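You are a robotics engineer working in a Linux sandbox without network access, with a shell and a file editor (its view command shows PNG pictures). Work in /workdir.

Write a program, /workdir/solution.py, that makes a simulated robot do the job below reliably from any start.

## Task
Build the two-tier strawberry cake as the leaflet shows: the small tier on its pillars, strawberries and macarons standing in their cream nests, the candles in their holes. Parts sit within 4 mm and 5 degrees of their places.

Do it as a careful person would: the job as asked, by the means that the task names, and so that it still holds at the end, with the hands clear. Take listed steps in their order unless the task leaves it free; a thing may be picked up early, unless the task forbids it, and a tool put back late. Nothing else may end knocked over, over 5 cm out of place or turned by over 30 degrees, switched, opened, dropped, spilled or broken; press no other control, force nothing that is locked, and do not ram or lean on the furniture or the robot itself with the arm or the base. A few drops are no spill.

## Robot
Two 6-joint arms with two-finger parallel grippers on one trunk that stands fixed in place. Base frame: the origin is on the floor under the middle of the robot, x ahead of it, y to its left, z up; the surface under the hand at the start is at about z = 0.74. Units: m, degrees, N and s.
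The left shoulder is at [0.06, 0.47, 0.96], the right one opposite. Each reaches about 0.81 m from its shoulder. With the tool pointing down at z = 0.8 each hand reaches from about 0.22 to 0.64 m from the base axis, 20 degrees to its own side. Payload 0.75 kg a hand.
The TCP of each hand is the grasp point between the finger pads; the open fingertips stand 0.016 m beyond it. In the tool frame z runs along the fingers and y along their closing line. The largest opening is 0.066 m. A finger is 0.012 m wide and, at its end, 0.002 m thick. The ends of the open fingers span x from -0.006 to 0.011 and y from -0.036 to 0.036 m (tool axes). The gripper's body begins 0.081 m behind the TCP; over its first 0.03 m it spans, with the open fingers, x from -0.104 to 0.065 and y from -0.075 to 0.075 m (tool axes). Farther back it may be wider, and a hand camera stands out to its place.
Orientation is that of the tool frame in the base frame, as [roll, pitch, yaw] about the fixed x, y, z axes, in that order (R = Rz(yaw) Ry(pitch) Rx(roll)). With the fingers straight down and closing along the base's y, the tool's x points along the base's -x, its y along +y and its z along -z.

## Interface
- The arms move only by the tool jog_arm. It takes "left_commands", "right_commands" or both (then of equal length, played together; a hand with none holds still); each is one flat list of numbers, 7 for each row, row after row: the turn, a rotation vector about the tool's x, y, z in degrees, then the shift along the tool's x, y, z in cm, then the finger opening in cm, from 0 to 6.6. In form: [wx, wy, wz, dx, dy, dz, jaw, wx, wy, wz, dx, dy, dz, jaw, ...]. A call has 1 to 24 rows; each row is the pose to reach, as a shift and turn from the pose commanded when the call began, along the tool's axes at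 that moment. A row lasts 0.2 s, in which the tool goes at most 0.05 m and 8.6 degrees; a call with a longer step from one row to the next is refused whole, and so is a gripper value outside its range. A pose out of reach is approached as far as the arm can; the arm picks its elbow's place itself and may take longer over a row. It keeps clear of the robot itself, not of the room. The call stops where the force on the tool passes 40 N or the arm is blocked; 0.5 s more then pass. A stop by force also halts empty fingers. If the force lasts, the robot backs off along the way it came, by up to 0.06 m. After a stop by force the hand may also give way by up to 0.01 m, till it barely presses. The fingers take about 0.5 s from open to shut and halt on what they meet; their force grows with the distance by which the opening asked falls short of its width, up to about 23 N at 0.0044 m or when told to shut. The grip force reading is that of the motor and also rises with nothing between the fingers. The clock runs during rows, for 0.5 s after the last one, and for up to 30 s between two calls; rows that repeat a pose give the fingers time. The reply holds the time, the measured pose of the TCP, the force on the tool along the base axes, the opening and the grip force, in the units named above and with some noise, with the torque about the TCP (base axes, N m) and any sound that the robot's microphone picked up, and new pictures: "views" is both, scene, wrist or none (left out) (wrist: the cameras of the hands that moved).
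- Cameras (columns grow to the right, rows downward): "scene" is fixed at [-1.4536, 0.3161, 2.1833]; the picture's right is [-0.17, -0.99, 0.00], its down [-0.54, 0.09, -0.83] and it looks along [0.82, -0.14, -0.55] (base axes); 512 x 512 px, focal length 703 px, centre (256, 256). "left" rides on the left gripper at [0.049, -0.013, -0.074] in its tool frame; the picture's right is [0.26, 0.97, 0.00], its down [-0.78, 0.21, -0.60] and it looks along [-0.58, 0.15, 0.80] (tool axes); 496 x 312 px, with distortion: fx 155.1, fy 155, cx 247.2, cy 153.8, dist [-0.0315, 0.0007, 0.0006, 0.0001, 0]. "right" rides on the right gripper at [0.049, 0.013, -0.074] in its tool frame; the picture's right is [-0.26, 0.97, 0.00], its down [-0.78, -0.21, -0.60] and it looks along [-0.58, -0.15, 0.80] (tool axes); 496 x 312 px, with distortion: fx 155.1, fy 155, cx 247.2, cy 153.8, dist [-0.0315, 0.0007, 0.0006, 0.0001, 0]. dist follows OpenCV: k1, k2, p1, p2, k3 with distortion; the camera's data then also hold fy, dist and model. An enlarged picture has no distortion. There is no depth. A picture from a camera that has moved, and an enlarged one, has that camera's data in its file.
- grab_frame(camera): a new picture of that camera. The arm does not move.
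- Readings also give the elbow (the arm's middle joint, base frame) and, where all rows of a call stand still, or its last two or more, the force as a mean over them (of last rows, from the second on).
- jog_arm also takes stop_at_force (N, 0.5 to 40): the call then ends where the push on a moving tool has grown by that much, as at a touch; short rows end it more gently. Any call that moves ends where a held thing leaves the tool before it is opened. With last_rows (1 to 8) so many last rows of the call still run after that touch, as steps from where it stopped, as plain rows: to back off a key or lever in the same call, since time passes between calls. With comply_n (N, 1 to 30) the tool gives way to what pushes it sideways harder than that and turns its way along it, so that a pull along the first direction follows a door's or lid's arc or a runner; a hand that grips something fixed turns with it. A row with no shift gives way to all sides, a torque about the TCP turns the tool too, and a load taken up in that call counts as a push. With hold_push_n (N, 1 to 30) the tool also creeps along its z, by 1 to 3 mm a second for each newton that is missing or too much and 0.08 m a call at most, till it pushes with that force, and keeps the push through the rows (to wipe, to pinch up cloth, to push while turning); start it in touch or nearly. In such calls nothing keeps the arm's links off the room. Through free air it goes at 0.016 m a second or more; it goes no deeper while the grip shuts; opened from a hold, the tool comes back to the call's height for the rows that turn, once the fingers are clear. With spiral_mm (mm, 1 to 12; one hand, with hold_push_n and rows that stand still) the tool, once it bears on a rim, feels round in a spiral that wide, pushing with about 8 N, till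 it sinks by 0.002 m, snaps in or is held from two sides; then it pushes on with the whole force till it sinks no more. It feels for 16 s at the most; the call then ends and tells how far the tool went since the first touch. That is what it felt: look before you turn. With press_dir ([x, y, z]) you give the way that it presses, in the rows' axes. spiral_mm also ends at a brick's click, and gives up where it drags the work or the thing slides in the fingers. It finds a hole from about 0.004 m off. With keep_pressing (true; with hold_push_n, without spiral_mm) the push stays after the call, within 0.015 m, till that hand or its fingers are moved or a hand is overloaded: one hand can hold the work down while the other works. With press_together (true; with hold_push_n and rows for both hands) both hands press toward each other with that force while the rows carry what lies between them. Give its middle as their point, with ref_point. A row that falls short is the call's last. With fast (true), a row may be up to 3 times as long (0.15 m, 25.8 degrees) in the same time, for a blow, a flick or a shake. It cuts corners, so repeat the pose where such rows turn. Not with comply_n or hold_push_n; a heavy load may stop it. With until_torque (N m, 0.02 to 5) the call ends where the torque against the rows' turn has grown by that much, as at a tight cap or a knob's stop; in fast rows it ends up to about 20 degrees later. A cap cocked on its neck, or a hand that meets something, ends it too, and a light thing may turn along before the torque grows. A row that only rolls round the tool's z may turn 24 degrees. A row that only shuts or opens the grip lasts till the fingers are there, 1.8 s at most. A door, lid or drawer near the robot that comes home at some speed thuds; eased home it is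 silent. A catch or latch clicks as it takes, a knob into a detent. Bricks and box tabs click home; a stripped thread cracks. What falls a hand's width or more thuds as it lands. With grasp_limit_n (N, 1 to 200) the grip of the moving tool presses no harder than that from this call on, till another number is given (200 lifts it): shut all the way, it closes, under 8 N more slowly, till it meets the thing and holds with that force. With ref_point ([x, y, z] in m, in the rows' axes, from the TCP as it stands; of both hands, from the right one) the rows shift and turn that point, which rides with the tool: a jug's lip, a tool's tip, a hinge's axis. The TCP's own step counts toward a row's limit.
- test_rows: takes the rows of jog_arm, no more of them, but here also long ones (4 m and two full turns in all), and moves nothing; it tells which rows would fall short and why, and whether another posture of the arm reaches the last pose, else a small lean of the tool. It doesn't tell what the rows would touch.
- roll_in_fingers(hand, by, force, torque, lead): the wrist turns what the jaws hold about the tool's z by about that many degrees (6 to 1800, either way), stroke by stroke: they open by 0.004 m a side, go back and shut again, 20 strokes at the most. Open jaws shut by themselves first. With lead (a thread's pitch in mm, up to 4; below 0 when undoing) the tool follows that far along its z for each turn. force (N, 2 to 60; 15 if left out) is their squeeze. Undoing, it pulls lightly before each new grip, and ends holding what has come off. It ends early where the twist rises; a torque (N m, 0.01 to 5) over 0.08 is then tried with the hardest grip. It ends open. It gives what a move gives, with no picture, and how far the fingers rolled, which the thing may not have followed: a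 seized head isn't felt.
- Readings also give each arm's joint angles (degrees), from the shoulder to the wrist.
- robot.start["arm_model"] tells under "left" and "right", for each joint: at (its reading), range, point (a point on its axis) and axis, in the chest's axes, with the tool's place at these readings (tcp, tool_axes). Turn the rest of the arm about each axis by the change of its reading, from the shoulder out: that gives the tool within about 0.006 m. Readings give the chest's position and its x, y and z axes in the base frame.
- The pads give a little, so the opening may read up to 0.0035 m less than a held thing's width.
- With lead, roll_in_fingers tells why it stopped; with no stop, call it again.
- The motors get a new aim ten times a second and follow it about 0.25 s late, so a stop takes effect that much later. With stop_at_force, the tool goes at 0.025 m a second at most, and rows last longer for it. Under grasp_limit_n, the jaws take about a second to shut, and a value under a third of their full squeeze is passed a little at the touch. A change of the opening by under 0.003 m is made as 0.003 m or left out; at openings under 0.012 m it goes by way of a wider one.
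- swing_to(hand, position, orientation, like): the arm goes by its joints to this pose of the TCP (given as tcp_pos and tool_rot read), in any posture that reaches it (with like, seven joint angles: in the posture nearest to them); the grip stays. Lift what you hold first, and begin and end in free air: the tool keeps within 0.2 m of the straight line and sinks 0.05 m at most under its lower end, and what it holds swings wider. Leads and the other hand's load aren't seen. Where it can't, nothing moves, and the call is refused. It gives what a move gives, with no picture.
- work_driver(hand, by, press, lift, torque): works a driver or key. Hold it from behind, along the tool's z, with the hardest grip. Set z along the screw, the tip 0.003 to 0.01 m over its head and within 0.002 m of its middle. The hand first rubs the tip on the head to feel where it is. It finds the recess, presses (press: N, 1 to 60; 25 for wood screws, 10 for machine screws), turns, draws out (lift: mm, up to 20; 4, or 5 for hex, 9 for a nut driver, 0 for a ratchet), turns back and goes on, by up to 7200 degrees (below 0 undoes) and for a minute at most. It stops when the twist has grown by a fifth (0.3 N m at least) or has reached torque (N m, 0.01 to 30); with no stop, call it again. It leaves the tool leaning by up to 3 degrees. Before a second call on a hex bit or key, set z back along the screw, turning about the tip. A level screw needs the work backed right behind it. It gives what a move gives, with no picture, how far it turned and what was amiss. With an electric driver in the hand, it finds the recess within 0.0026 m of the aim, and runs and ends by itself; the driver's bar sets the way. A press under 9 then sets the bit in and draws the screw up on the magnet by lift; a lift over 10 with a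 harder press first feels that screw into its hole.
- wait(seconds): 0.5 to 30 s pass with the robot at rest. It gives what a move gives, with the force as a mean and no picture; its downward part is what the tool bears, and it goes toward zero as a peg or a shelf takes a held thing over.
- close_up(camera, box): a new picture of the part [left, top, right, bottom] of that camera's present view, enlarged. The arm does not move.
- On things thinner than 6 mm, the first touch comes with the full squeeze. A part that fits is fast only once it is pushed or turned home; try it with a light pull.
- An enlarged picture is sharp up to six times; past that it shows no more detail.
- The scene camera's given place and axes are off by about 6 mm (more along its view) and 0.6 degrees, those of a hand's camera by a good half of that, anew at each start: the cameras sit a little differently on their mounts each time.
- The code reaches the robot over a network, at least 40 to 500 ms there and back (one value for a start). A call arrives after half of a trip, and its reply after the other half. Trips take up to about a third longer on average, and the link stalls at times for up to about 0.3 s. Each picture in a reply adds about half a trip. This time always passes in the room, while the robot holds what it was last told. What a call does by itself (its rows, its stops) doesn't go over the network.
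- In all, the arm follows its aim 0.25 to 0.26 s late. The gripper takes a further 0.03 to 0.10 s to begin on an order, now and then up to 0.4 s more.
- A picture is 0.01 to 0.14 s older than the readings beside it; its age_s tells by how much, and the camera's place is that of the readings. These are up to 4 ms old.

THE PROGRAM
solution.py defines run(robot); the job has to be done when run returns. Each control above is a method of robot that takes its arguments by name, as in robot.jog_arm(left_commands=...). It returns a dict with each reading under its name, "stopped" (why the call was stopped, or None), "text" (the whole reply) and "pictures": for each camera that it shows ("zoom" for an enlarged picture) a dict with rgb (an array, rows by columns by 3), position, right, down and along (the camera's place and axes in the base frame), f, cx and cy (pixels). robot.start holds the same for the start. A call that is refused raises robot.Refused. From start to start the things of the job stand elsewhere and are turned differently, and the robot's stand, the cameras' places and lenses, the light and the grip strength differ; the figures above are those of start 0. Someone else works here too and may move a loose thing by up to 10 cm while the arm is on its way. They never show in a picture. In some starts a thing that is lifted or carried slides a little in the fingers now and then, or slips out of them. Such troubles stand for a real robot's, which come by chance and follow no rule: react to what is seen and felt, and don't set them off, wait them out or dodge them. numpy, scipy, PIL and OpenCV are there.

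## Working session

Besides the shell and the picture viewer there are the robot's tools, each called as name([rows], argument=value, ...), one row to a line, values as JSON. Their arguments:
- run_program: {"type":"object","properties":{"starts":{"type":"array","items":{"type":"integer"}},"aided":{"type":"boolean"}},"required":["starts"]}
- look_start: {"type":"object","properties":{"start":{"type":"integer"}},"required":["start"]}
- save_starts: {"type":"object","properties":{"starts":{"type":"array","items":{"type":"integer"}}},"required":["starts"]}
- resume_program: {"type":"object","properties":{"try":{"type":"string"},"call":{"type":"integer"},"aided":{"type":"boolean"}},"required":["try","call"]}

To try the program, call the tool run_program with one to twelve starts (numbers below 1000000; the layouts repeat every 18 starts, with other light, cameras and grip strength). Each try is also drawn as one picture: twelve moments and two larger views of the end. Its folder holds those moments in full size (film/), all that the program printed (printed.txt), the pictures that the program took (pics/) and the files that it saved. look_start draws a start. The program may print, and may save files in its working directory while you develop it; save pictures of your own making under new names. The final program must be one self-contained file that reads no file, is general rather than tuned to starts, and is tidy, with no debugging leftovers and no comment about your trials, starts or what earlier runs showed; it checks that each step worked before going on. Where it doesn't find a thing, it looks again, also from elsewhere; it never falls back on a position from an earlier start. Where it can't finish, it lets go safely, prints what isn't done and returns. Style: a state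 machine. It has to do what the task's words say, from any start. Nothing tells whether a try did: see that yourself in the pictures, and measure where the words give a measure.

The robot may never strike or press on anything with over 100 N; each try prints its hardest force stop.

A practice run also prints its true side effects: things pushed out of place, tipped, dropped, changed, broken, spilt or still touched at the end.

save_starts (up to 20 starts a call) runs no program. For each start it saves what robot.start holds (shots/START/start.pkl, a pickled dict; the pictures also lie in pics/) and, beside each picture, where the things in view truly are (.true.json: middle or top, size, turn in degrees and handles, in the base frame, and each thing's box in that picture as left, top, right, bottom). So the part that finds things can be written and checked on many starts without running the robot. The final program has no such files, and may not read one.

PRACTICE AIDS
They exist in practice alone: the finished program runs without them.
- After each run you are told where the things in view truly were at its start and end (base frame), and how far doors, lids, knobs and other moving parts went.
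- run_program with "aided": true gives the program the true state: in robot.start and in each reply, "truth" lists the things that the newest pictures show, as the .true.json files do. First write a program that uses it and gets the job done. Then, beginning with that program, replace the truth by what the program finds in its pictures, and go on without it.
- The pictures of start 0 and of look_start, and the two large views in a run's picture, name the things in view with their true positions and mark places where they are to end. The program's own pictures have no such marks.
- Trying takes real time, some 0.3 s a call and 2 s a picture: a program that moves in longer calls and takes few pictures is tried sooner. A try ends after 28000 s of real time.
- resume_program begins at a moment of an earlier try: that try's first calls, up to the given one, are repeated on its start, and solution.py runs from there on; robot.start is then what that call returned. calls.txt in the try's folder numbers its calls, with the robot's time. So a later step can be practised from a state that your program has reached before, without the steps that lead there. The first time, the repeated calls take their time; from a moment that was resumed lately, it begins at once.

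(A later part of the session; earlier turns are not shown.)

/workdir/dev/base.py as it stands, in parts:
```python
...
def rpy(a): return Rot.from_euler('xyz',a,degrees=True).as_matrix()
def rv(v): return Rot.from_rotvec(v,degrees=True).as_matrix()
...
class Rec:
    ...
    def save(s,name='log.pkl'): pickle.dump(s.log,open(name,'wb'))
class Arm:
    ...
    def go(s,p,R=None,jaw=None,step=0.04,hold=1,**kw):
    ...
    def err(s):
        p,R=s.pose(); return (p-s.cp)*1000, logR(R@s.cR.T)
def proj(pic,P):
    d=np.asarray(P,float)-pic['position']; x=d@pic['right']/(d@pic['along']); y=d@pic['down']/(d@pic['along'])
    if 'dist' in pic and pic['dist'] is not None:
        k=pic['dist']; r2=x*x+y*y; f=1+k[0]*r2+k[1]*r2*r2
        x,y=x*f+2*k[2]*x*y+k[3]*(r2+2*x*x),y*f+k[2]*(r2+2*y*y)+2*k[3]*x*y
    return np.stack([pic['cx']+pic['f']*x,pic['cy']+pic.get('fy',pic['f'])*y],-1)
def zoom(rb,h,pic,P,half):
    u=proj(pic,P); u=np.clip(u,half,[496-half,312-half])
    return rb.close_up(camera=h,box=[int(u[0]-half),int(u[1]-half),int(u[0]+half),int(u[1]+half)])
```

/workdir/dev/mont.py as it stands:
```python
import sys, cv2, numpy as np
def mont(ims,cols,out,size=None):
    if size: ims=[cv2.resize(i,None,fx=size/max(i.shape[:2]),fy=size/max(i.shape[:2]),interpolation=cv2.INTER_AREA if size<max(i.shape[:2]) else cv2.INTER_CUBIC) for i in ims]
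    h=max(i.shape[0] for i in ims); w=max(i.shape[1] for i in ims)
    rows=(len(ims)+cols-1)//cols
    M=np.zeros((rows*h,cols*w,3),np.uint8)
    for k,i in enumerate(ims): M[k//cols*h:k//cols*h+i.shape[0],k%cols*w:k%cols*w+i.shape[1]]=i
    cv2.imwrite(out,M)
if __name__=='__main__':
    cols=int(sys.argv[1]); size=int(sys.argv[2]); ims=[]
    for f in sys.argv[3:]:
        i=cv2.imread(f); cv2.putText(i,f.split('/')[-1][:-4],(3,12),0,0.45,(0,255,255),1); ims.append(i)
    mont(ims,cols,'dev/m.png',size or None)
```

```bash
cd /workdir; cut -c1-600 runs/004_start12/printed.txt; ls runs/004_start12 runs/004_start12/pics; python3 dev/mont.py 3 0 runs/004_start12/pics/00[2-7]_zoom.png
```

```text
/workdir/runs/004_start12 ['.link', 'solution.py', 'printed.txt', 'pics']
time_s: 2.3
left_tcp_pos: [0.5219, 0.0232, 1.0081]
left_tool_rot: [-180.0, 34.7, -179.7]
left_ft_force: [-3.0, 5.7, 0.5]
left_torque: [-0.17, -0.03, 0.01]
left_gripper_width: 0.066
left_grip_force: 0.1
left_joint angles: [52.1, 56.3, 0.0, 15.1, -26.9, 86.2, 48.9]
left_elbow: [0.2329, 0.2471, 1.077]
left hand out of reach, approached as far as the arm can: row 8 (row 8: the arm is stretched; short by 0.039 m and 5.0 degrees)
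right_tcp_pos: [0.3319, -0.7112, 1.0861]
right_tool_rot: [179.0, -1.4, 179.7]
right_ft_force: [-0.5, 1.9, -1.6]
right_torque: [-0.05, -0.09, 0.04]
right_gripper_width: 0.066
right_grip_force: 0.0
right_joint angles: [-41.5, 2.2, 0.0, 82.4, -0.1, 97.2, -41.3]
right_elbow: [0.1131, -0.5169, 1.257]
left joints allow a turn about the tool's z of: [220.0, -120.0]
chest position: [-0.0, -0.0002, 0.9601]
chest axes: [[1.0, 0.0, 0.0], [0.0, 1.0, 0.0], [0.0, 0.0, 1.0]]
(array([-28.1,  23.2,   8.1]), array([-0.0139,  5.3   ,  0.2998])) 1.8333585262298584
{'position': array([0.4402, 0.0098, 1.0404]), 'right': array([-0.2161,  0.9656, -0.1448]), 'down': array([0.2971, 0.2062, 0.9323]), 'along': array([ 0.9301,  0.1584, -0.3314]), 'f': 134.0, 'cx': 247.1, 'cy': 154.1, 'age_s': 0.048, 'rgb': (312, 496, 3)} 2.3654072284698486
{'position': array([0.4402, 0.0098, 1.0403]), 'right': array([-0.2161,  0.9656, -0.1447]), 'down': array([0.2972, 0.2062, 0.9323]), 'along': array([ 0.93  ,  0.1584, -0.3314]), 'f': 180.0, 'cx': 246.9, 'cy': 150.7, 'age_s': 0.024, 'rgb': (312, 496, 3)} 2.8580586910247803
{'position': array([0.4402, 0.0098, 1.0404]), 'right': array([-0.2161,  0.9656, -0.1447]), 'down': array([0.2972, 0.2062, 0.9323]), 'along': array([ 0.9301,  0.1584, -0.3314]), 'f': 387.4, 'cx': 396.5, 'cy': 295.9, 'age_s': 0.033, 'rgb': (312, 496, 3)} 3.384269952774048
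{'position': array([0.4402, 0.0098, 1.0404]), 'right': array([-0.2161,  0.9656, -0.1447]), 'down': array([0.2971, 0.2062, 0.9323]), 'along': array([ 0.9301,  0.1584, -0.3314]), 'f': 386.9, 'cx': 84.9, 'cy': 296.0, 'age_s': 0.043, 'rgb': (312, 496, 3)} 3.9542484283447266
{'position': array([0.4402, 0.0098, 1.0404]), 'right': array([-0.2161,  0.9656, -0.1448]), 'down': array([0.2971, 0.2062, 0.9323]), 'along': array([ 0.9301,  0.1584, -0.3314]), 'f': 388.1, 'cx': 396.5, 'cy': 9.8, 'age_s': 0.042, 'rgb': (312, 496, 3)} 4.4541075229644775
{'position': array([0.4402, 0.0098, 1.0404]), 'right': array([-0.216 ,  0.9656, -0.1448]), 'down': array([0.2971, 0.2062, 0.9323]), 'along': array([ 0.9301,  0.1584, -0.3314]), 'f': 387.4, 'cx': 84.9, 'cy': 9.8, 'age_s': 0.052, 'rgb': (312, 496, 3)} 4.964123487472534
2.50 times; it has an f, cx and cy of its own
(array([20.7, 23.2, 56.9]), array([  0.4215, -64.2997,   0.0158]))
(array([ 20.6,  23.5, 104.4]), array([  1.1516, -63.5147,  -0.2818]))
dict_keys(['stopped', 'text', 'time_s', 'left_tcp_pos', 'left_tool_rot', 'left_ft_force', 'left_torque', 'left_gripper_width', 'left_grip_force', 'left_joint angles', 'left_elbow', 'right_tcp_pos', 'right_tool_rot', 'right_ft_force', 'right_torque', 'right_gripper_width', 'right_grip_force', 'right_joint angles', 'right_elbow', "left joints allow a turn about the tool's z of", 'chest position', 'chest axes', 'truth', 'pictures']) [{'name': 'large cake tier', 'centre': [0.493, -0.005, 0.781], 'size': [0.26, 0.26, 0.082], 'yaw': -89.0, 'tilt': 0, 'foot_top_z': [0.74, 0.822]}, {'name': 'small cak
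runs/004_start12:
calls.txt
film
film.png
log.pkl
pics
printed.txt
solution.py

runs/004_start12/pics:
000_left.json
000_left.png
000_right.json
000_right.png
000_scene.json
000_scene.png
001_left.json
001_left.png
002_zoom.json
002_zoom.png
003_zoom.json
003_zoom.png
004_zoom.json
004_zoom.png
005_zoom.json
005_zoom.png
006_zoom.json
006_zoom.png
007_zoom.json
007_zoom.png
008_left.json
008_left.png
009_zoom.json
009_zoom.png
010_left.json
010_left.png
012_zoom.json
012_zoom.png
```

View /workdir/dev/m.png

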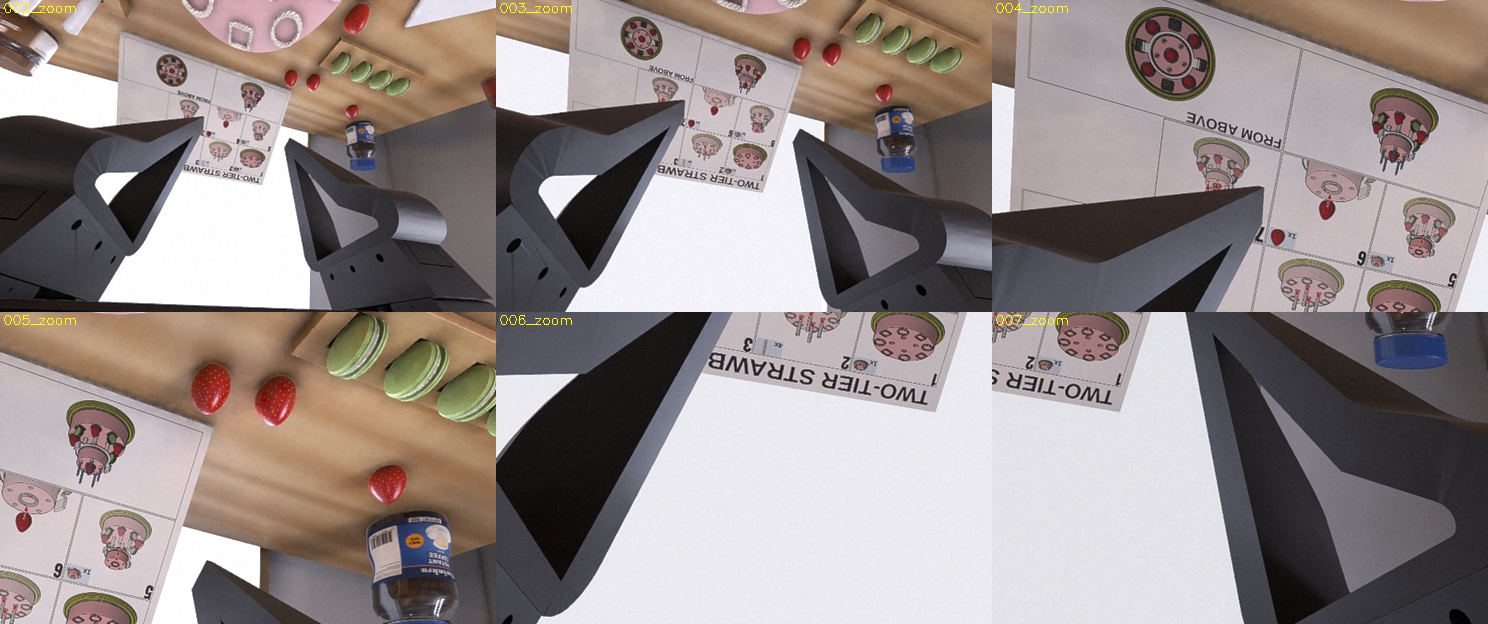

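```bash
cd /workdir; python3 -c "
import pickle
for n,k,r in pickle.load(open('runs/004_start12/log.pkl','rb')):
    if n=='jog_arm': print(len(k['left_commands'])//7,[round(x,1) for x in k['left_commands'][-7:]]); print('\n'.join(l for l in r['text'].split('\n') if not l.startswith(('right','chest'))))
"; python3 dev/mont.py 2 0 runs/004_start12/pics/0{08,09,10,12}_*.png
```

```text
9 [0.8, -40.8, -0.4, -23.9, -16.8, 8.5, 6.6]
time_s: 2.3
left_tcp_pos: [0.5219, 0.0232, 1.0081]
left_tool_rot: [-180.0, 34.7, -179.7]
left_ft_force: [-3.0, 5.7, 0.5]
left_torque: [-0.17, -0.03, 0.01]
left_gripper_width: 0.066
left_grip_force: 0.1
left_joint angles: [52.1, 56.3, 0.0, 15.1, -26.9, 86.2, 48.9]
left_elbow: [0.2329, 0.2471, 1.077]
left hand out of reach, approached as far as the arm can: row 8 (row 8: the arm is stretched; short by 0.039 m and 5.0 degrees)
left joints allow a turn about the tool's z of: [220.0, -120.0]
10 [0.0, 70.0, 0.0, 7.0, 0.0, 0.6, 6.6]
time_s: 4.0
left_tcp_pos: [0.5207, 0.0232, 1.0069]
left_tool_rot: [179.6, 34.3, 180.0]
left_ft_force: [-3.2, 5.2, 0.3]
left_torque: [-0.06, -0.12, 0.06]
left_gripper_width: 0.066
left_grip_force: 0.0
left_joint angles: [52.1, 56.6, 0.0, 14.6, -26.7, 86.8, 48.4]
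left_elbow: [0.2341, 0.2459, 1.0751]
left hand out of reach, approached as far as the arm can: row 1 (row 1: the arm is stretched; short by 0.007 m and 7.0 degrees)
left joints allow a turn about the tool's z of: [220.0, -120.0]
5 [0.0, -30.0, 0.0, -5.8, 0.0, 0.1, 6.6]
time_s: 5.8
left_tcp_pos: [0.5706, 0.0235, 1.0244]
left_tool_rot: [177.6, 63.5, 178.2]
left_ft_force: [11.8, -14.5, 0.9]
left_torque: [0.08, 0.11, 0.09]
left_gripper_width: 0.066
left_grip_force: 0.0
left_joint angles: [53.6, 46.5, 0.0, 45.4, -59.4, 57.7, 72.9]
left_elbow: [0.214, 0.2619, 1.1233]
left joints allow a turn about the tool's z of: [240.0, -100.0]
```

View /workdir/dev/m.png

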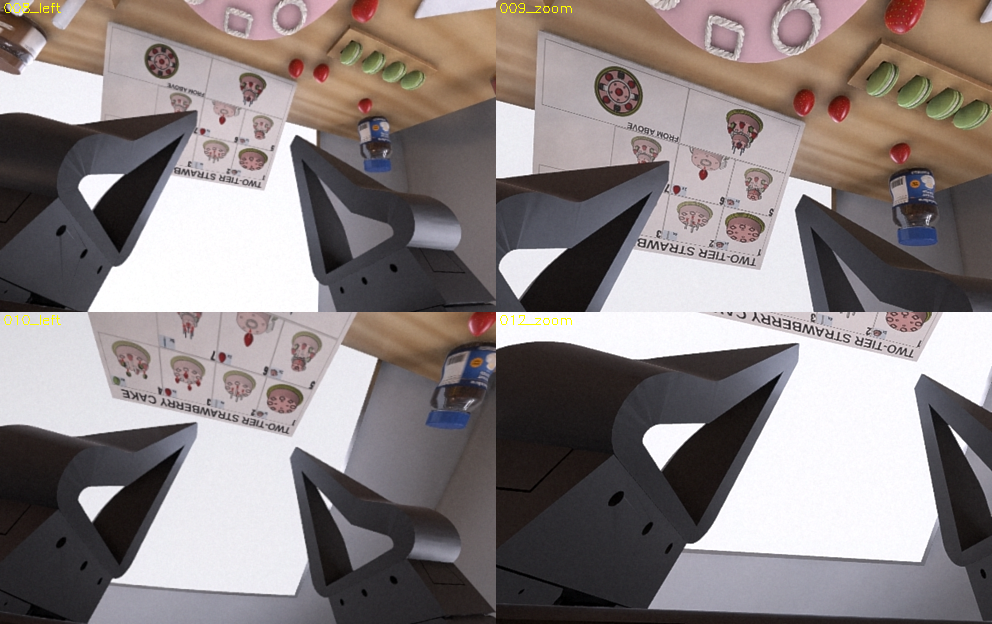

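```bash
cd /workdir; cat > dev/kin0.py <<'E'
import sys; sys.path.insert(0,'dev')
from base import *
for s in (0,1,5,12):
  d=pickle.load(open(f'shots/{s}/start.pkl','rb'))
  for h in ('left','right'):
    m=d['arm_model'][h]
    P=np.array(m['point']); A=np.array(m['axis']); tcp=np.array(m['tcp']); R=np.array(m['tool_axes']).T
    for j in range(7):
        if j==2: continue
        Q=rv(-A[j]/np.linalg.norm(A[j])*m['at'][j])
        for k in range(j+1,7): P[k]=P[j]+Q@(P[k]-P[j]); A[k]=Q@A[k]
        tcp=P[j]+Q@(tcp-P[j]); R=Q@R
    print(s,h,tcp,R.T.ravel())
    if s==0: print(np.hstack([P,A]))
    p=d['pictures'][h]; Rt=rpy(d[h+'_tool_rot'])
    print('   cam',Rt.T@(p['position']-d[h+'_tcp_pos']),Rt.T@p['right'],Rt.T@p['down'],Rt.T@p['along'])
E
python3 dev/kin0.py
```

```text
0 left [0.1195 0.4699 0.7998] [ 1.     -0.0007  0.0009  0.0007  1.      0.     -0.0009 -0.0001  1.    ]
[[ 0.06    0.47   -0.048   0.      0.     -1.    ]
 [ 0.06    0.47    0.     -0.      1.      0.    ]
 [ 0.06    0.47    0.      0.      0.      0.    ]
 [ 0.1195  0.47    0.3    -0.      1.     -0.    ]
 [ 0.1196  0.47    0.5     0.     -0.     -1.    ]
 [ 0.1195  0.47    0.6001 -0.0001  1.      0.    ]
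 [ 0.1196  0.47    0.7048  0.0001  0.0001 -1.    ]]
   cam [ 0.0491 -0.0132 -0.0728] [ 0.2575  0.9663 -0.0001] [-0.7747  0.2063 -0.5978] [-0.5775  0.154   0.8016]
0 right [ 0.1195 -0.4701  0.7998] [ 1.      0.0009  0.0008 -0.0008  1.     -0.     -0.0008 -0.      1.    ]
[[ 0.06   -0.47   -0.0481  0.      0.      1.    ]
 [ 0.06   -0.47    0.     -0.      1.      0.    ]
 [ 0.06   -0.47    0.      0.      0.      0.    ]
 [ 0.1195 -0.47    0.3001 -0.      1.     -0.    ]
 [ 0.1196 -0.47    0.5001 -0.      0.      1.    ]
 [ 0.1196 -0.47    0.6001  0.0001  1.      0.    ]
 [ 0.1195 -0.47    0.7049 -0.      0.      1.    ]]
   cam [ 0.049   0.0121 -0.0738] [-0.2548  0.967  -0.0017] [-0.7751 -0.2052 -0.5975] [-0.5782 -0.1509  0.8018]
1 left [0.1194 0.4701 0.7997] [ 1.     -0.0009  0.0009  0.0009  1.     -0.0001 -0.0008  0.0001  1.    ]
   cam [ 0.0482 -0.0129 -0.073 ] [ 0.2554  0.9669 -0.0007] [-0.7761  0.2047 -0.5965] [-0.5766  0.1529  0.8026]
1 right [ 0.1194 -0.47    0.7997] [ 1.      0.0008  0.0008 -0.0009  1.     -0.0001 -0.0008  0.      1.    ]
   cam [ 0.0481  0.0132 -0.0739] [-0.2555  0.9667 -0.0017] [-0.776  -0.2062 -0.5961] [-0.5766 -0.151   0.803 ]
5 left [0.1194 0.47   0.7998] [ 1.     -0.0008  0.0009  0.0008  1.     -0.     -0.0009  0.0001  1.    ]
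   cam [ 0.049  -0.013  -0.0732] [0.2559 0.9667 0.0024] [-0.775   0.2066 -0.5972] [-0.5778  0.151   0.8021]
5 right [ 0.1196 -0.4699  0.7998] [ 1.      0.0009  0.0008 -0.0008  1.      0.     -0.0008 -0.0001  1.    ]
   cam [ 0.049   0.0124 -0.0742] [-0.256   0.9667  0.0019] [-0.7755 -0.2043 -0.5974] [-0.5771 -0.1544  0.802 ]
12 left [0.1195 0.47   0.7997] [ 1.     -0.0008  0.0007  0.0008  1.      0.0001 -0.0007 -0.0001  1.    ]
   cam [ 0.048  -0.0128 -0.0731] [ 0.2551  0.9669 -0.0011] [-0.7759  0.2041 -0.597 ] [-0.577   0.1532  0.8022]
12 right [ 0.1194 -0.47    0.7998] [ 1.      0.0008  0.001  -0.0008  1.      0.     -0.0009 -0.      1.    ]
   cam [ 0.0482  0.0131 -0.074 ] [-0.2564  0.9665  0.0003] [-0.7758 -0.2056 -0.5965] [-0.5765 -0.1532  0.8026]
```

```bash
cd /workdir; cat >> dev/base.py <<'E'
SIDE={'left':1,'right':-1}
LIM=np.array([[-175,175],[-104,70],[2,178],[-175,175],[-105,126],[-175,175.]])
def Rz(a): c,s=np.cos(np.radians(a)),np.sin(np.radians(a)); return np.array([[c,-s,0],[s,c,0],[0,0,1.]])
def Ry(a): c,s=np.cos(np.radians(a)),np.sin(np.radians(a)); return np.array([[c,0,s],[0,1,0],[-s,0,c]])
def Rx(a): c,s=np.cos(np.radians(a)),np.sin(np.radians(a)); return np.array([[1,0,0],[0,c,-s],[0,s,c]])
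def fk(h,q,full=False):
    s=SIDE[h]; sh=np.array([0.06,0.47*s,0.96])
    R1=Rz(-s*q[0]); R2=R1@Ry(q[1]); el=sh+R2@[0.0595,0,0.3]; R3=R2@Ry(q[2]); wr=el+R3@[0,0,0.3]
    R4=R3@Rz(-s*q[3]); R5=R4@Ry(q[4]); R6=R5@Rz(-s*q[5]); p=wr+R6@[0,0,0.1998]
    if full: return p,R6,[sh,sh,el,wr,wr,wr],[-s*R1[:,2],R2[:,1],R3[:,1],-s*R4[:,2],R5[:,1],-s*R6[:,2]]
    return p,R6
def ik(h,p,R):
    s=SIDE[h]; w=np.asarray(p)-R[:,2]*0.1998-[0.06,0.47*s,0.96]
    q0=-s*np.degrees(np.arctan2(w[1],w[0])); r=np.hypot(w[0],w[1]); d=np.linalg.norm(w); a=np.hypot(.0595,.3); b=.3
    c=(d*d-a*a-b*b)/(2*a*b)
    if abs(c)>1: return []
    e=np.arccos(c); off=np.degrees(np.arctan2(.0595,.3))
    q1=np.degrees(np.arctan2(r,w[2])-np.arctan2(b*np.sin(e),a+b*np.cos(e)))-off; q2=np.degrees(e)+off
    M=(Rz(-s*q0)@Ry(q1+q2)).T@R; out=[]
    for sg in (1,-1):
        q4=sg*np.degrees(np.arccos(np.clip(M[2,2],-1,1))); q3=-s*np.degrees(np.arctan2(sg*M[1,2],sg*M[0,2])); q5=-s*np.degrees(np.arctan2(sg*M[2,1],-sg*M[2,0]))
        q=np.array([q0,q1,q2,q3,q4,q5])
        if np.all(q>LIM[:,0]) and np.all(q<LIM[:,1]): out.append(q)
    return out
def qof(r,h): return np.delete(np.array(r[h+'_joint angles']),2)
def radial(h,p,tilt,roll=0,daz=0):
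    az=np.degrees(np.arctan2(p[1]-0.47*SIDE[h],p[0]-0.06))+daz
    return Rz(az)@Ry(180-tilt)@Rz(roll)
def campose(h):
    s=SIDE[h]; R=np.array([[0.2555*s,0.9668,0],[-0.7755,0.2052*s,-0.597],[-0.577,0.1527*s,0.8022]]).T
    u,_,v=np.linalg.svd(R); return np.array([0.0487,-0.0128*s,-0.0735]),u@v
E
cat > solution.py <<'E'
import sys,os,time
sys.path.insert(0,'/workdir/dev')
from base import *
def short(r,h): return '\n'.join(l for l in r['text'].split('\n') if not l.startswith(('right' if h=='left' else 'left','chest')))
def run(robot):
    rb=Rec(robot); L=Arm(rb,'left'); R=Arm(rb,'right')
    C=np.array([0.493,-0.005,0.815])
    def view(A,p,Rt,half=100,P=C):
        print(ik(A.h,p,Rt))
        r=A.go(p,Rt,views='wrist'); print(A.err(),qof(r,A.h)); pic=r['pictures'][A.h]
        zoom(rb,A.h,pic,P,half); return pic
    p=np.array([0.46,0.06,0.95]); view(L,p,radial('left',p,15))
    p=np.array([0.48,0.02,0.90]); view(L,p,radial('left',p,20),130)
    p=np.array([0.46,0.03,0.93]); view(L,p,radial('left',p,30,90),130)
    p=np.array([0.46,0.03,0.92]); view(L,p,radial('left',p,45,170),110)
    p=np.array([0.62,0.10,0.95]); pic=view(L,p,radial('left',p,60,170,20),110)
    for P in ([0.75,-0.08,0.79],[0.75,0.08,0.79]): zoom(rb,'left',pic,P,40)
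    p=np.array([0.40,0.30,1.0]); view(L,p,radial('left',p,60,170,0),110)
    for b in ([200,200,320,320],[130,170,330,370]): rb.close_up(camera='scene',box=b)
    rb.save(); print('ok\n'*30)
E
```

```text
(no output)
```

run_program(starts=[12])

```text
start 12: the program ran to its end; ended at 15 s after 16 calls; force stops 0; side effects: none; picture: runs/005_start12/film.png
truly, at the start (base frame, m): large cake tier middle [0.493, -0.005, 0.781], turned -89.0 degrees; small cake tier middle [0.364, -0.268, 0.774], turned 158.0 degrees; cake pillar middle [0.635, -0.244, 0.798], turned -97.0 degrees; cake pillar middle [0.629, -0.295, 0.798], turned -97.0 degrees; cake pillar middle [0.622, -0.347, 0.798], turned -97.0 degrees; cake pillar middle [0.616, -0.398, 0.798], turned -97.0 degrees; birthday candle middle [0.585, -0.223, 0.788], turned -97.0 degrees; birthday candle middle [0.58, -0.269, 0.788], turned -97.0 degrees; birthday candle middle [0.574, -0.314, 0.788], turned -97.0 degrees; birthday candle middle [0.568, -0.36, 0.788], turned -97.0 degrees; birthday candle middle [0.562, -0.406, 0.788], turned -97.0 degrees; hulled strawberry middle [0.671, 0.133, 0.759], turned 89.0 degrees; hulled strawberry middle [0.397, 0.384, 0.767], turned 81.0 degrees; hulled strawberry middle [0.662, 0.19, 0.759], turned 171.0 degrees; hulled strawberry middle [0.539, 0.168, 0.759], turned 166.0 degrees; hulled strawberry middle [0.707, 0.364, 0.759], turned 68.0 degrees
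truly, at the end (base frame, m): large cake tier middle [0.493, -0.005, 0.781], turned -89.0 degrees; small cake tier middle [0.364, -0.268, 0.774], turned 158.0 degrees; cake pillar middle [0.635, -0.244, 0.798], turned -97.0 degrees; cake pillar middle [0.629, -0.295, 0.798], turned -97.0 degrees; cake pillar middle [0.622, -0.347, 0.798], turned -97.0 degrees; cake pillar middle [0.616, -0.398, 0.798], turned -97.0 degrees; birthday candle middle [0.585, -0.223, 0.788], turned -97.0 degrees; birthday candle middle [0.58, -0.269, 0.788], turned -97.0 degrees; birthday candle middle [0.574, -0.314, 0.788], turned -97.0 degrees; birthday candle middle [0.568, -0.36, 0.788], turned -97.0 degrees; birthday candle middle [0.562, -0.406, 0.788], turned -97.0 degrees; hulled strawberry middle [0.671, 0.133, 0.759], turned 89.0 degrees; hulled strawberry middle [0.397, 0.384, 0.767], turned 81.0 degrees; hulled strawberry middle [0.662, 0.19, 0.759], turned 171.0 degrees; hulled strawberry middle [0.539, 0.168, 0.759], turned 166.0 degrees; hulled strawberry middle [0.707, 0.364, 0.759], turned 68.0 degrees
[array([45.7073, 35.407 , 59.7665,  0.    , 69.8265, -0.    ])]
(array([-4. ,  0.2, -2.5]), array([ 0.5772,  0.6973, -0.1178])) [46.  35.4 60.1  0.1 70.4  0.1]
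[array([46.9749, 43.9131, 55.1197, -0.    , 60.9672, -0.    ])]
(array([ 3. ,  4.6, -0.8]), array([0.0244, 0.4111, 0.5731])) [46.4 43.9 55.3  0.3 61.2 -0.1]
[array([ 47.7263,  31.2161,  74.785 ,   0.    ,  43.9989, -90.    ])]
(array([ 0.8, -1.6, -9.9]), array([0.8205, 0.8814, 0.0253])) [ 47.8  32.7  73.7   0.1  44.8 -90. ]
[array([  47.7263,   26.7135,   91.0945,   -0.    ,   17.192 , -170.    ])]
(array([ -2.3,  -2.4, -10.6]), array([ 0.7797,  0.9653, -0.1716])) [  48.    27.9   90.7    0.2   17.6 -170.1]
[array([ 40.0904,  38.2541,  73.0187, -64.5142,  25.4756, -93.7559]), array([ 40.0904,  38.2541,  73.0187, 115.4858, -25.4756,  86.2441])]
(array([-4.7, -5.1,  0.2]), array([ 0.1064,  0.7392, -0.2836])) [ 40.7  38.1  72.8 -62.5  26.1 -95.5]
[array([  26.5651,  -19.6799,  142.503 ,    0.    ,   -2.8231, -170.    ])]
(array([-1.6, -5.8,  2.7]), array([-0.0035,  0.2272, -0.0118])) [  28.2  -19.8  141.9 -144.1    2.3  -25. ]
ok
ok
ok
ok
ok
ok
ok
ok
ok
ok
ok
ok
ok
ok
ok
ok
ok
ok
ok
ok
ok
ok
ok
ok
ok
ok
ok
ok
ok
ok
```

```bash
cd /workdir; python3 dev/mont.py 3 0 $(ls runs/005_start12/pics/*.png | grep -v 000_ | head -16)
```

```text
(no output)
```

View /workdir/dev/m.png

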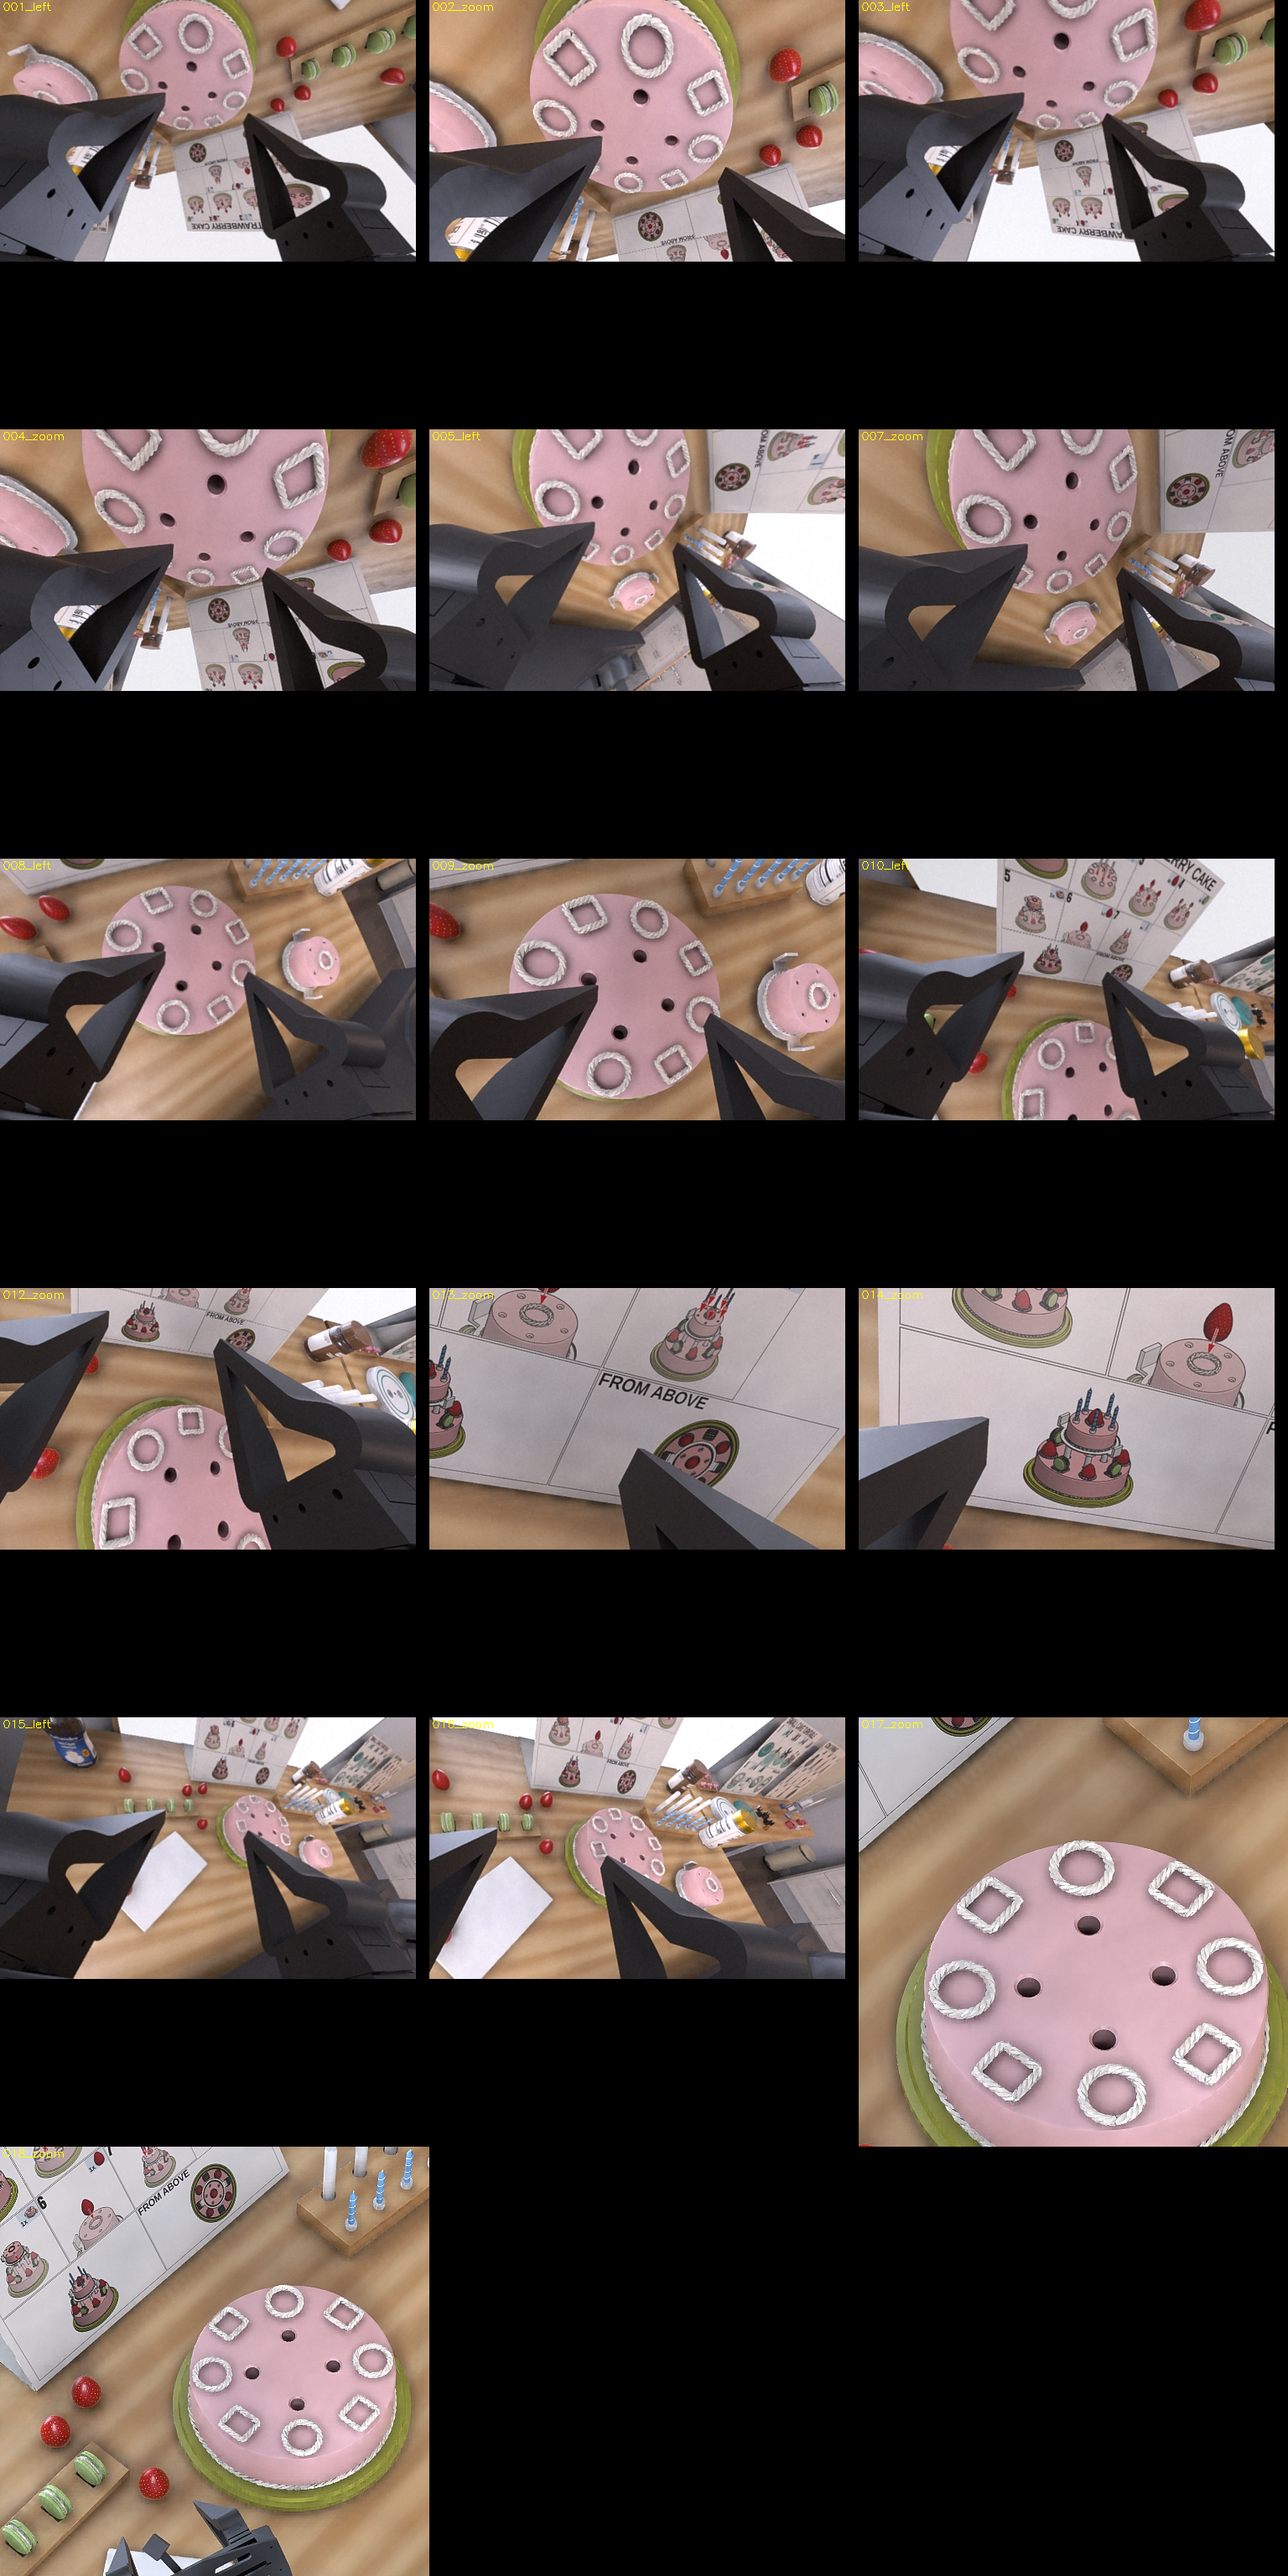

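```bash
cd /workdir; cat >> dev/base.py <<'E'
def szoom(rb,P,half=43):
    u=proj(rb.start['pictures']['scene'],P); u=np.clip(u,half,512-half)
    return rb.close_up(camera='scene',box=[int(u[0]-half),int(u[1]-half),int(u[0]+half),int(u[1]+half)])
def rectify(pic,O,ex,ey,half,res):
    n=int(2*half/res); a=(np.arange(n)+.5)*res-half; X,Y=np.meshgrid(a,-a)
    u=proj(pic,np.asarray(O)+X[...,None]*ex+Y[...,None]*ey).astype(np.float32)-0.5
    return cv2.remap(pic['rgb'],u[...,0],u[...,1],cv2.INTER_CUBIC)
def grid(im,half,res,step=0.01):
    im=np.ascontiguousarray(im); o=im.copy()
    for k in range(-int(half/step),int(half/step)+1):
        x=int(round((k*step+half)/res-.5)); c=(255,0,0) if k%5==0 else (0,0,0)
        cv2.line(o,(x,0),(x,im.shape[0]),c,1); cv2.line(o,(0,x),(im.shape[1],x),c,1)
    return cv2.addWeighted(im,.7,o,.3,0)
def pics(run):
    import glob
    f=glob.glob(f'/workdir/runs/{run:03d}_*/log.pkl')[0]
    return [(p,r) for n,k,r in pickle.load(open(f,'rb'))[1:] for p in r.get('pictures',{}).values()]
E
cat > solution.py <<'E'
import sys,os,time
sys.path.insert(0,'/workdir/dev')
from base import *
def run(robot):
    rb=Rec(robot); L=Arm(rb,'left'); R=Arm(rb,'right')
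    p=np.array([0.40,0.55,1.1]); L.go(p,radial('left',p,30))
    szoom(rb,[0.493,-0.005,0.80],70); szoom(rb,[0.364,-0.268,0.78],45); szoom(rb,[0.6,-0.31,0.79],55); szoom(rb,[0.6,0.28,0.76],55)
    # leaflet from close by
    p=np.array([0.45,-0.3,1.05]); R.go(p,radial('right',p,30,60))
    p=np.array([0.55,-0.18,0.98]); R.go(p,radial('right',p,55,165,-15))
    p=np.array([0.66,-0.10,0.89]); r=R.go(p,radial('right',p,70,165,-25),views='wrist'); pic=r['pictures']['right']
    zoom(rb,'right',pic,[0.77,-0.09,0.79],70); zoom(rb,'right',pic,[0.77,-0.09,0.79],40); zoom(rb,'right',pic,[0.77,0.07,0.79],40)
    # right hand seen by the left camera
    p=np.array([0.45,-0.15,1.05]); R.go(p,radial('right',p,55,165,-15))
    p=np.array([0.42,-0.10,1.0]); R.go(p,Rz(90)@Ry(90)@Rz(180))
    szoom(rb,p+[0,-0.08,0],70)
    R.go(p,Rz(90)@Ry(90)@Rz(90)); szoom(rb,p+[0,-0.08,0],70)
    R.go(p,Rz(90)@Ry(90)@Rz(0)); szoom(rb,p+[0,-0.08,0],70)
    R.go(p,Rz(90)@Ry(90)@Rz(0),jaw=0,hold=4); szoom(rb,p+[0,-0.08,0],70)
    rb.save(); print('ok\n'*3)
E
```

```text
(no output)
```

run_program(starts=[12], aided=true)

```text
start 12: the program ran to its end; ended at 24 s after 20 calls; force stops 0; side effects: none; picture: runs/006_start12/film.png
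truly, at the start (base frame, m): large cake tier middle [0.493, -0.005, 0.781], turned -89.0 degrees; small cake tier middle [0.364, -0.268, 0.774], turned 158.0 degrees; cake pillar middle [0.635, -0.244, 0.798], turned -97.0 degrees; cake pillar middle [0.629, -0.295, 0.798], turned -97.0 degrees; cake pillar middle [0.622, -0.347, 0.798], turned -97.0 degrees; cake pillar middle [0.616, -0.398, 0.798], turned -97.0 degrees; birthday candle middle [0.585, -0.223, 0.788], turned -97.0 degrees; birthday candle middle [0.58, -0.269, 0.788], turned -97.0 degrees; birthday candle middle [0.574, -0.314, 0.788], turned -97.0 degrees; birthday candle middle [0.568, -0.36, 0.788], turned -97.0 degrees; birthday candle middle [0.562, -0.406, 0.788], turned -97.0 degrees; hulled strawberry middle [0.671, 0.133, 0.759], turned 89.0 degrees; hulled strawberry middle [0.397, 0.384, 0.767], turned 81.0 degrees; hulled strawberry middle [0.662, 0.19, 0.759], turned 171.0 degrees; hulled strawberry middle [0.539, 0.168, 0.759], turned 166.0 degrees; hulled strawberry middle [0.707, 0.364, 0.759], turned 68.0 degrees
truly, at the end (base frame, m): large cake tier middle [0.493, -0.005, 0.781], turned -89.0 degrees; small cake tier middle [0.364, -0.268, 0.774], turned 158.0 degrees; cake pillar middle [0.635, -0.244, 0.798], turned -97.0 degrees; cake pillar middle [0.629, -0.295, 0.798], turned -97.0 degrees; cake pillar middle [0.622, -0.347, 0.798], turned -97.0 degrees; cake pillar middle [0.616, -0.398, 0.798], turned -97.0 degrees; birthday candle middle [0.585, -0.223, 0.788], turned -97.0 degrees; birthday candle middle [0.58, -0.269, 0.788], turned -97.0 degrees; birthday candle middle [0.574, -0.314, 0.788], turned -97.0 degrees; birthday candle middle [0.568, -0.36, 0.788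], turned -97.0 degrees; birthday candle middle [0.562, -0.406, 0.788], turned -97.0 degrees; hulled strawberry middle [0.671, 0.133, 0.759], turned 89.0 degrees; hulled strawberry middle [0.397, 0.384, 0.767], turned 81.0 degrees; hulled strawberry middle [0.662, 0.19, 0.759], turned 171.0 degrees; hulled strawberry middle [0.539, 0.168, 0.759], turned 166.0 degrees; hulled strawberry middle [0.707, 0.364, 0.759], turned 68.0 degrees
ok
ok
ok
```

```bash
cd /workdir; python3 - <<'E'
import sys; sys.path.insert(0,'dev')
from base import *; from mont import mont
P=pics(6)
ex=Rz(1)@[1,0,0]; ey=Rz(1)@[0,1,0]
a=grid(rectify(P[0][0],[0.493,-0.005,0.815],ex,ey,0.14,0.0004),0.14,0.0004)
ex=Rz(158)@[1,0,0]; ey=Rz(158)@[0,1,0]
b=grid(rectify(P[1][0],[0.364,-0.268,0.80],ex,ey,0.1,0.0002857),0.1,0.0002857)
mont([a[...,::-1],b[...,::-1]],2,'dev/m.png')
mont([p['rgb'][...,::-1] for p,r in P[4:8]],2,'dev/m2.png')
mont([p['rgb'][...,::-1] for p,r in P[8:12]],2,'dev/m3.png')
E
```

```text
(no output)
```

View /workdir/dev/m.png

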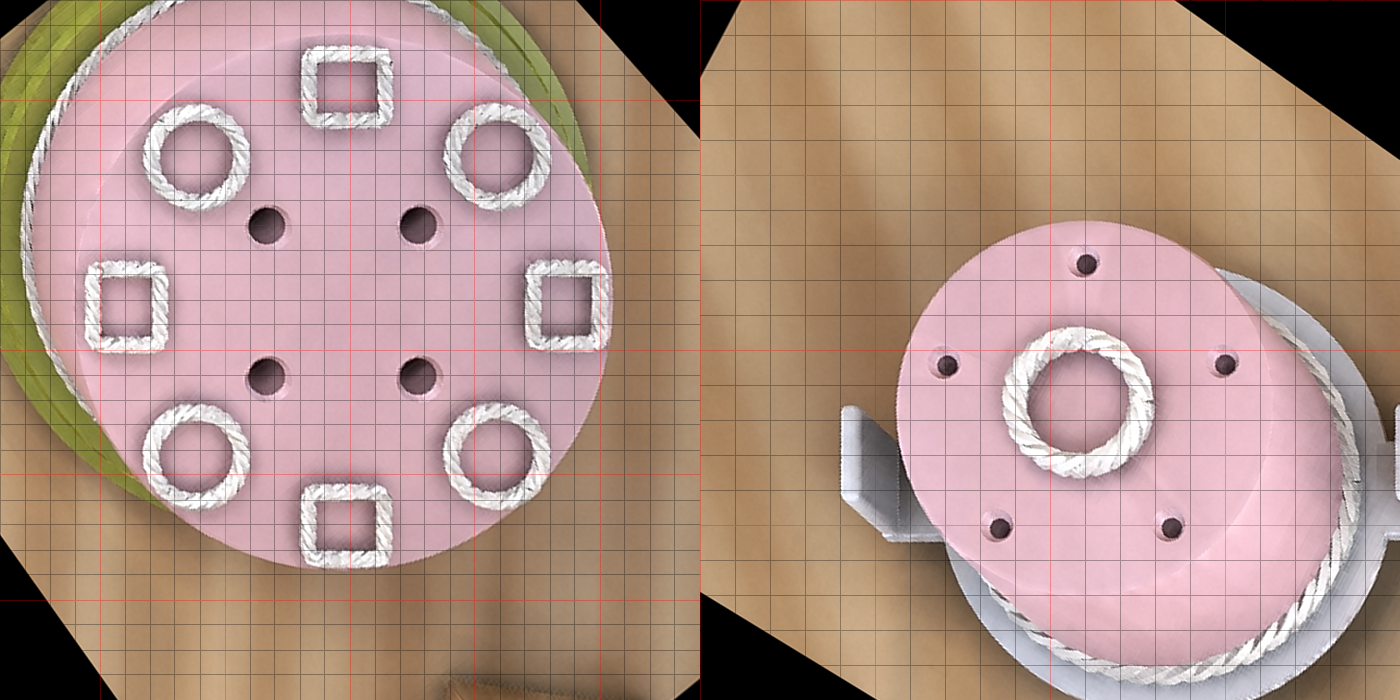

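View /workdir/dev/m2.png

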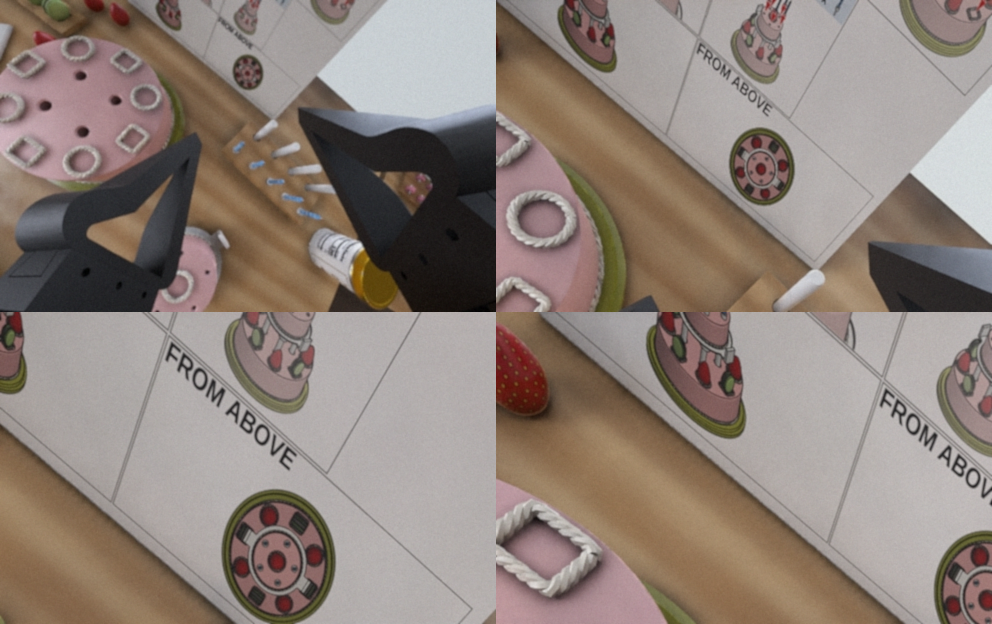

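View /workdir/dev/m3.png

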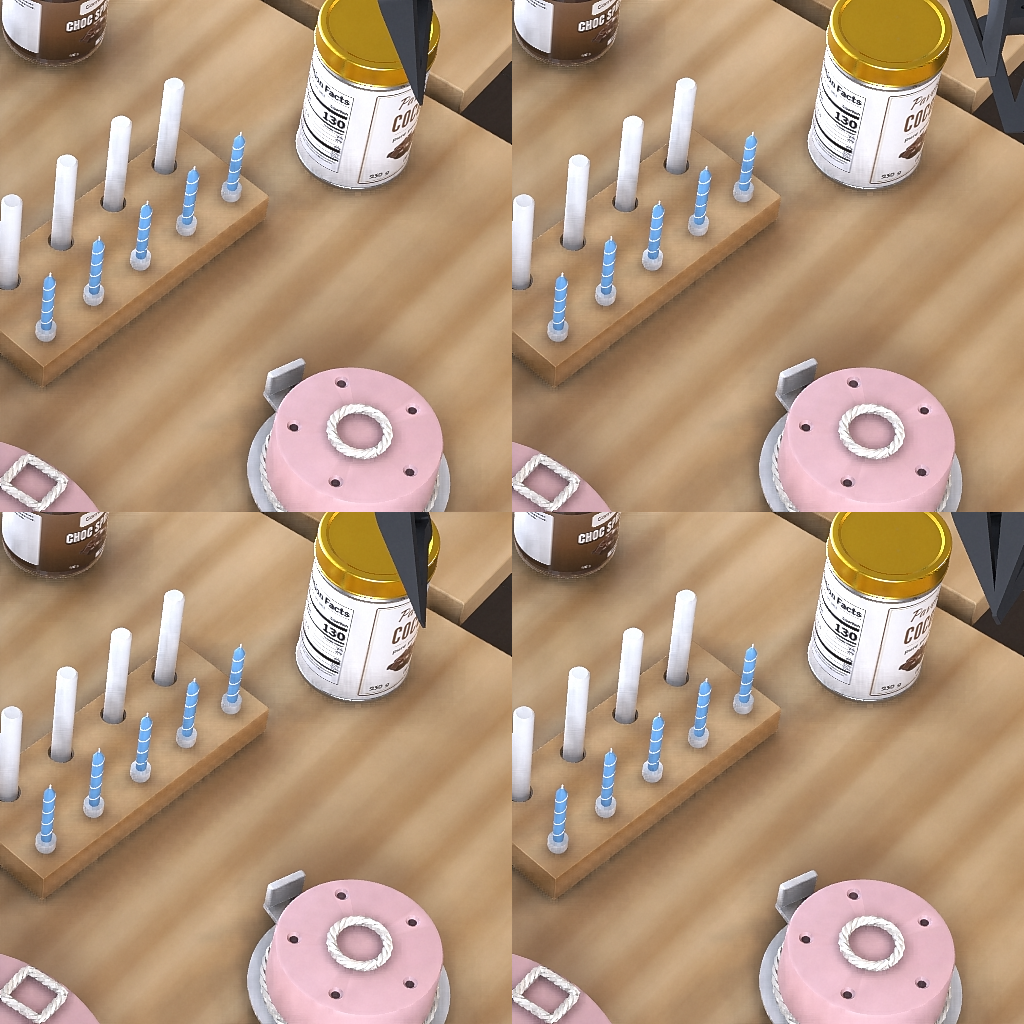

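```bash
cd /workdir; python3 -c "
import pickle
for n,k,r in pickle.load(open('runs/006_start12/log.pkl','rb')):
    if n=='jog_arm' and 'right_commands' in k: print(len(k['right_commands'])//7,r['right_tcp_pos'],r['right_joint angles'],[l for l in r['text'].split('\n') if 'reach' in l or 'short' in l])
"
```

```text
12 [0.4464, -0.3045, 1.0445] [23.6, -6.0, 0.0, 104.6, -1.0, 52.7, 60.0] []
16 [0.5274, -0.2149, 0.9881] [31.4, 10.0, 0.0, 105.4, -26.7, 16.9, 175.1] ['right hand out of reach, approached as far as the arm can: row 12 (row 12: joint 6 at its end (1 is at the shoulder); short by 0.005 m and 3.0 degrees)']
6 [0.5303, -0.2125, 0.9849] [31.4, 10.8, 0.0, 104.8, -26.6, 16.7, 175.1] ['right hand out of reach, approached as far as the arm can: row 1 (row 1: joint 6 at its end (1 is at the shoulder); short by 0.028 m and 3.0 degrees)']
8 [0.3934, -0.2586, 1.2054] [30.6, -8.2, 0.0, 76.2, 3.6, 81.9, 140.3] []
10 [0.3383, -0.2516, 1.1651] [8.4, 3.2, 0.0, 91.6, 67.8, 108.2, 96.9] []
13 [0.3387, -0.251, 1.1616] [8.4, 3.5, 0.0, 92.1, 68.0, 108.1, 6.8] []
13 [0.3381, -0.2515, 1.1619] [8.3, 3.5, 0.0, 92.2, 68.0, 108.3, -83.0] []
5 [0.3382, -0.2516, 1.1619] [8.3, 3.5, 0.0, 92.1, 68.0, 108.3, -83.2] []
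```

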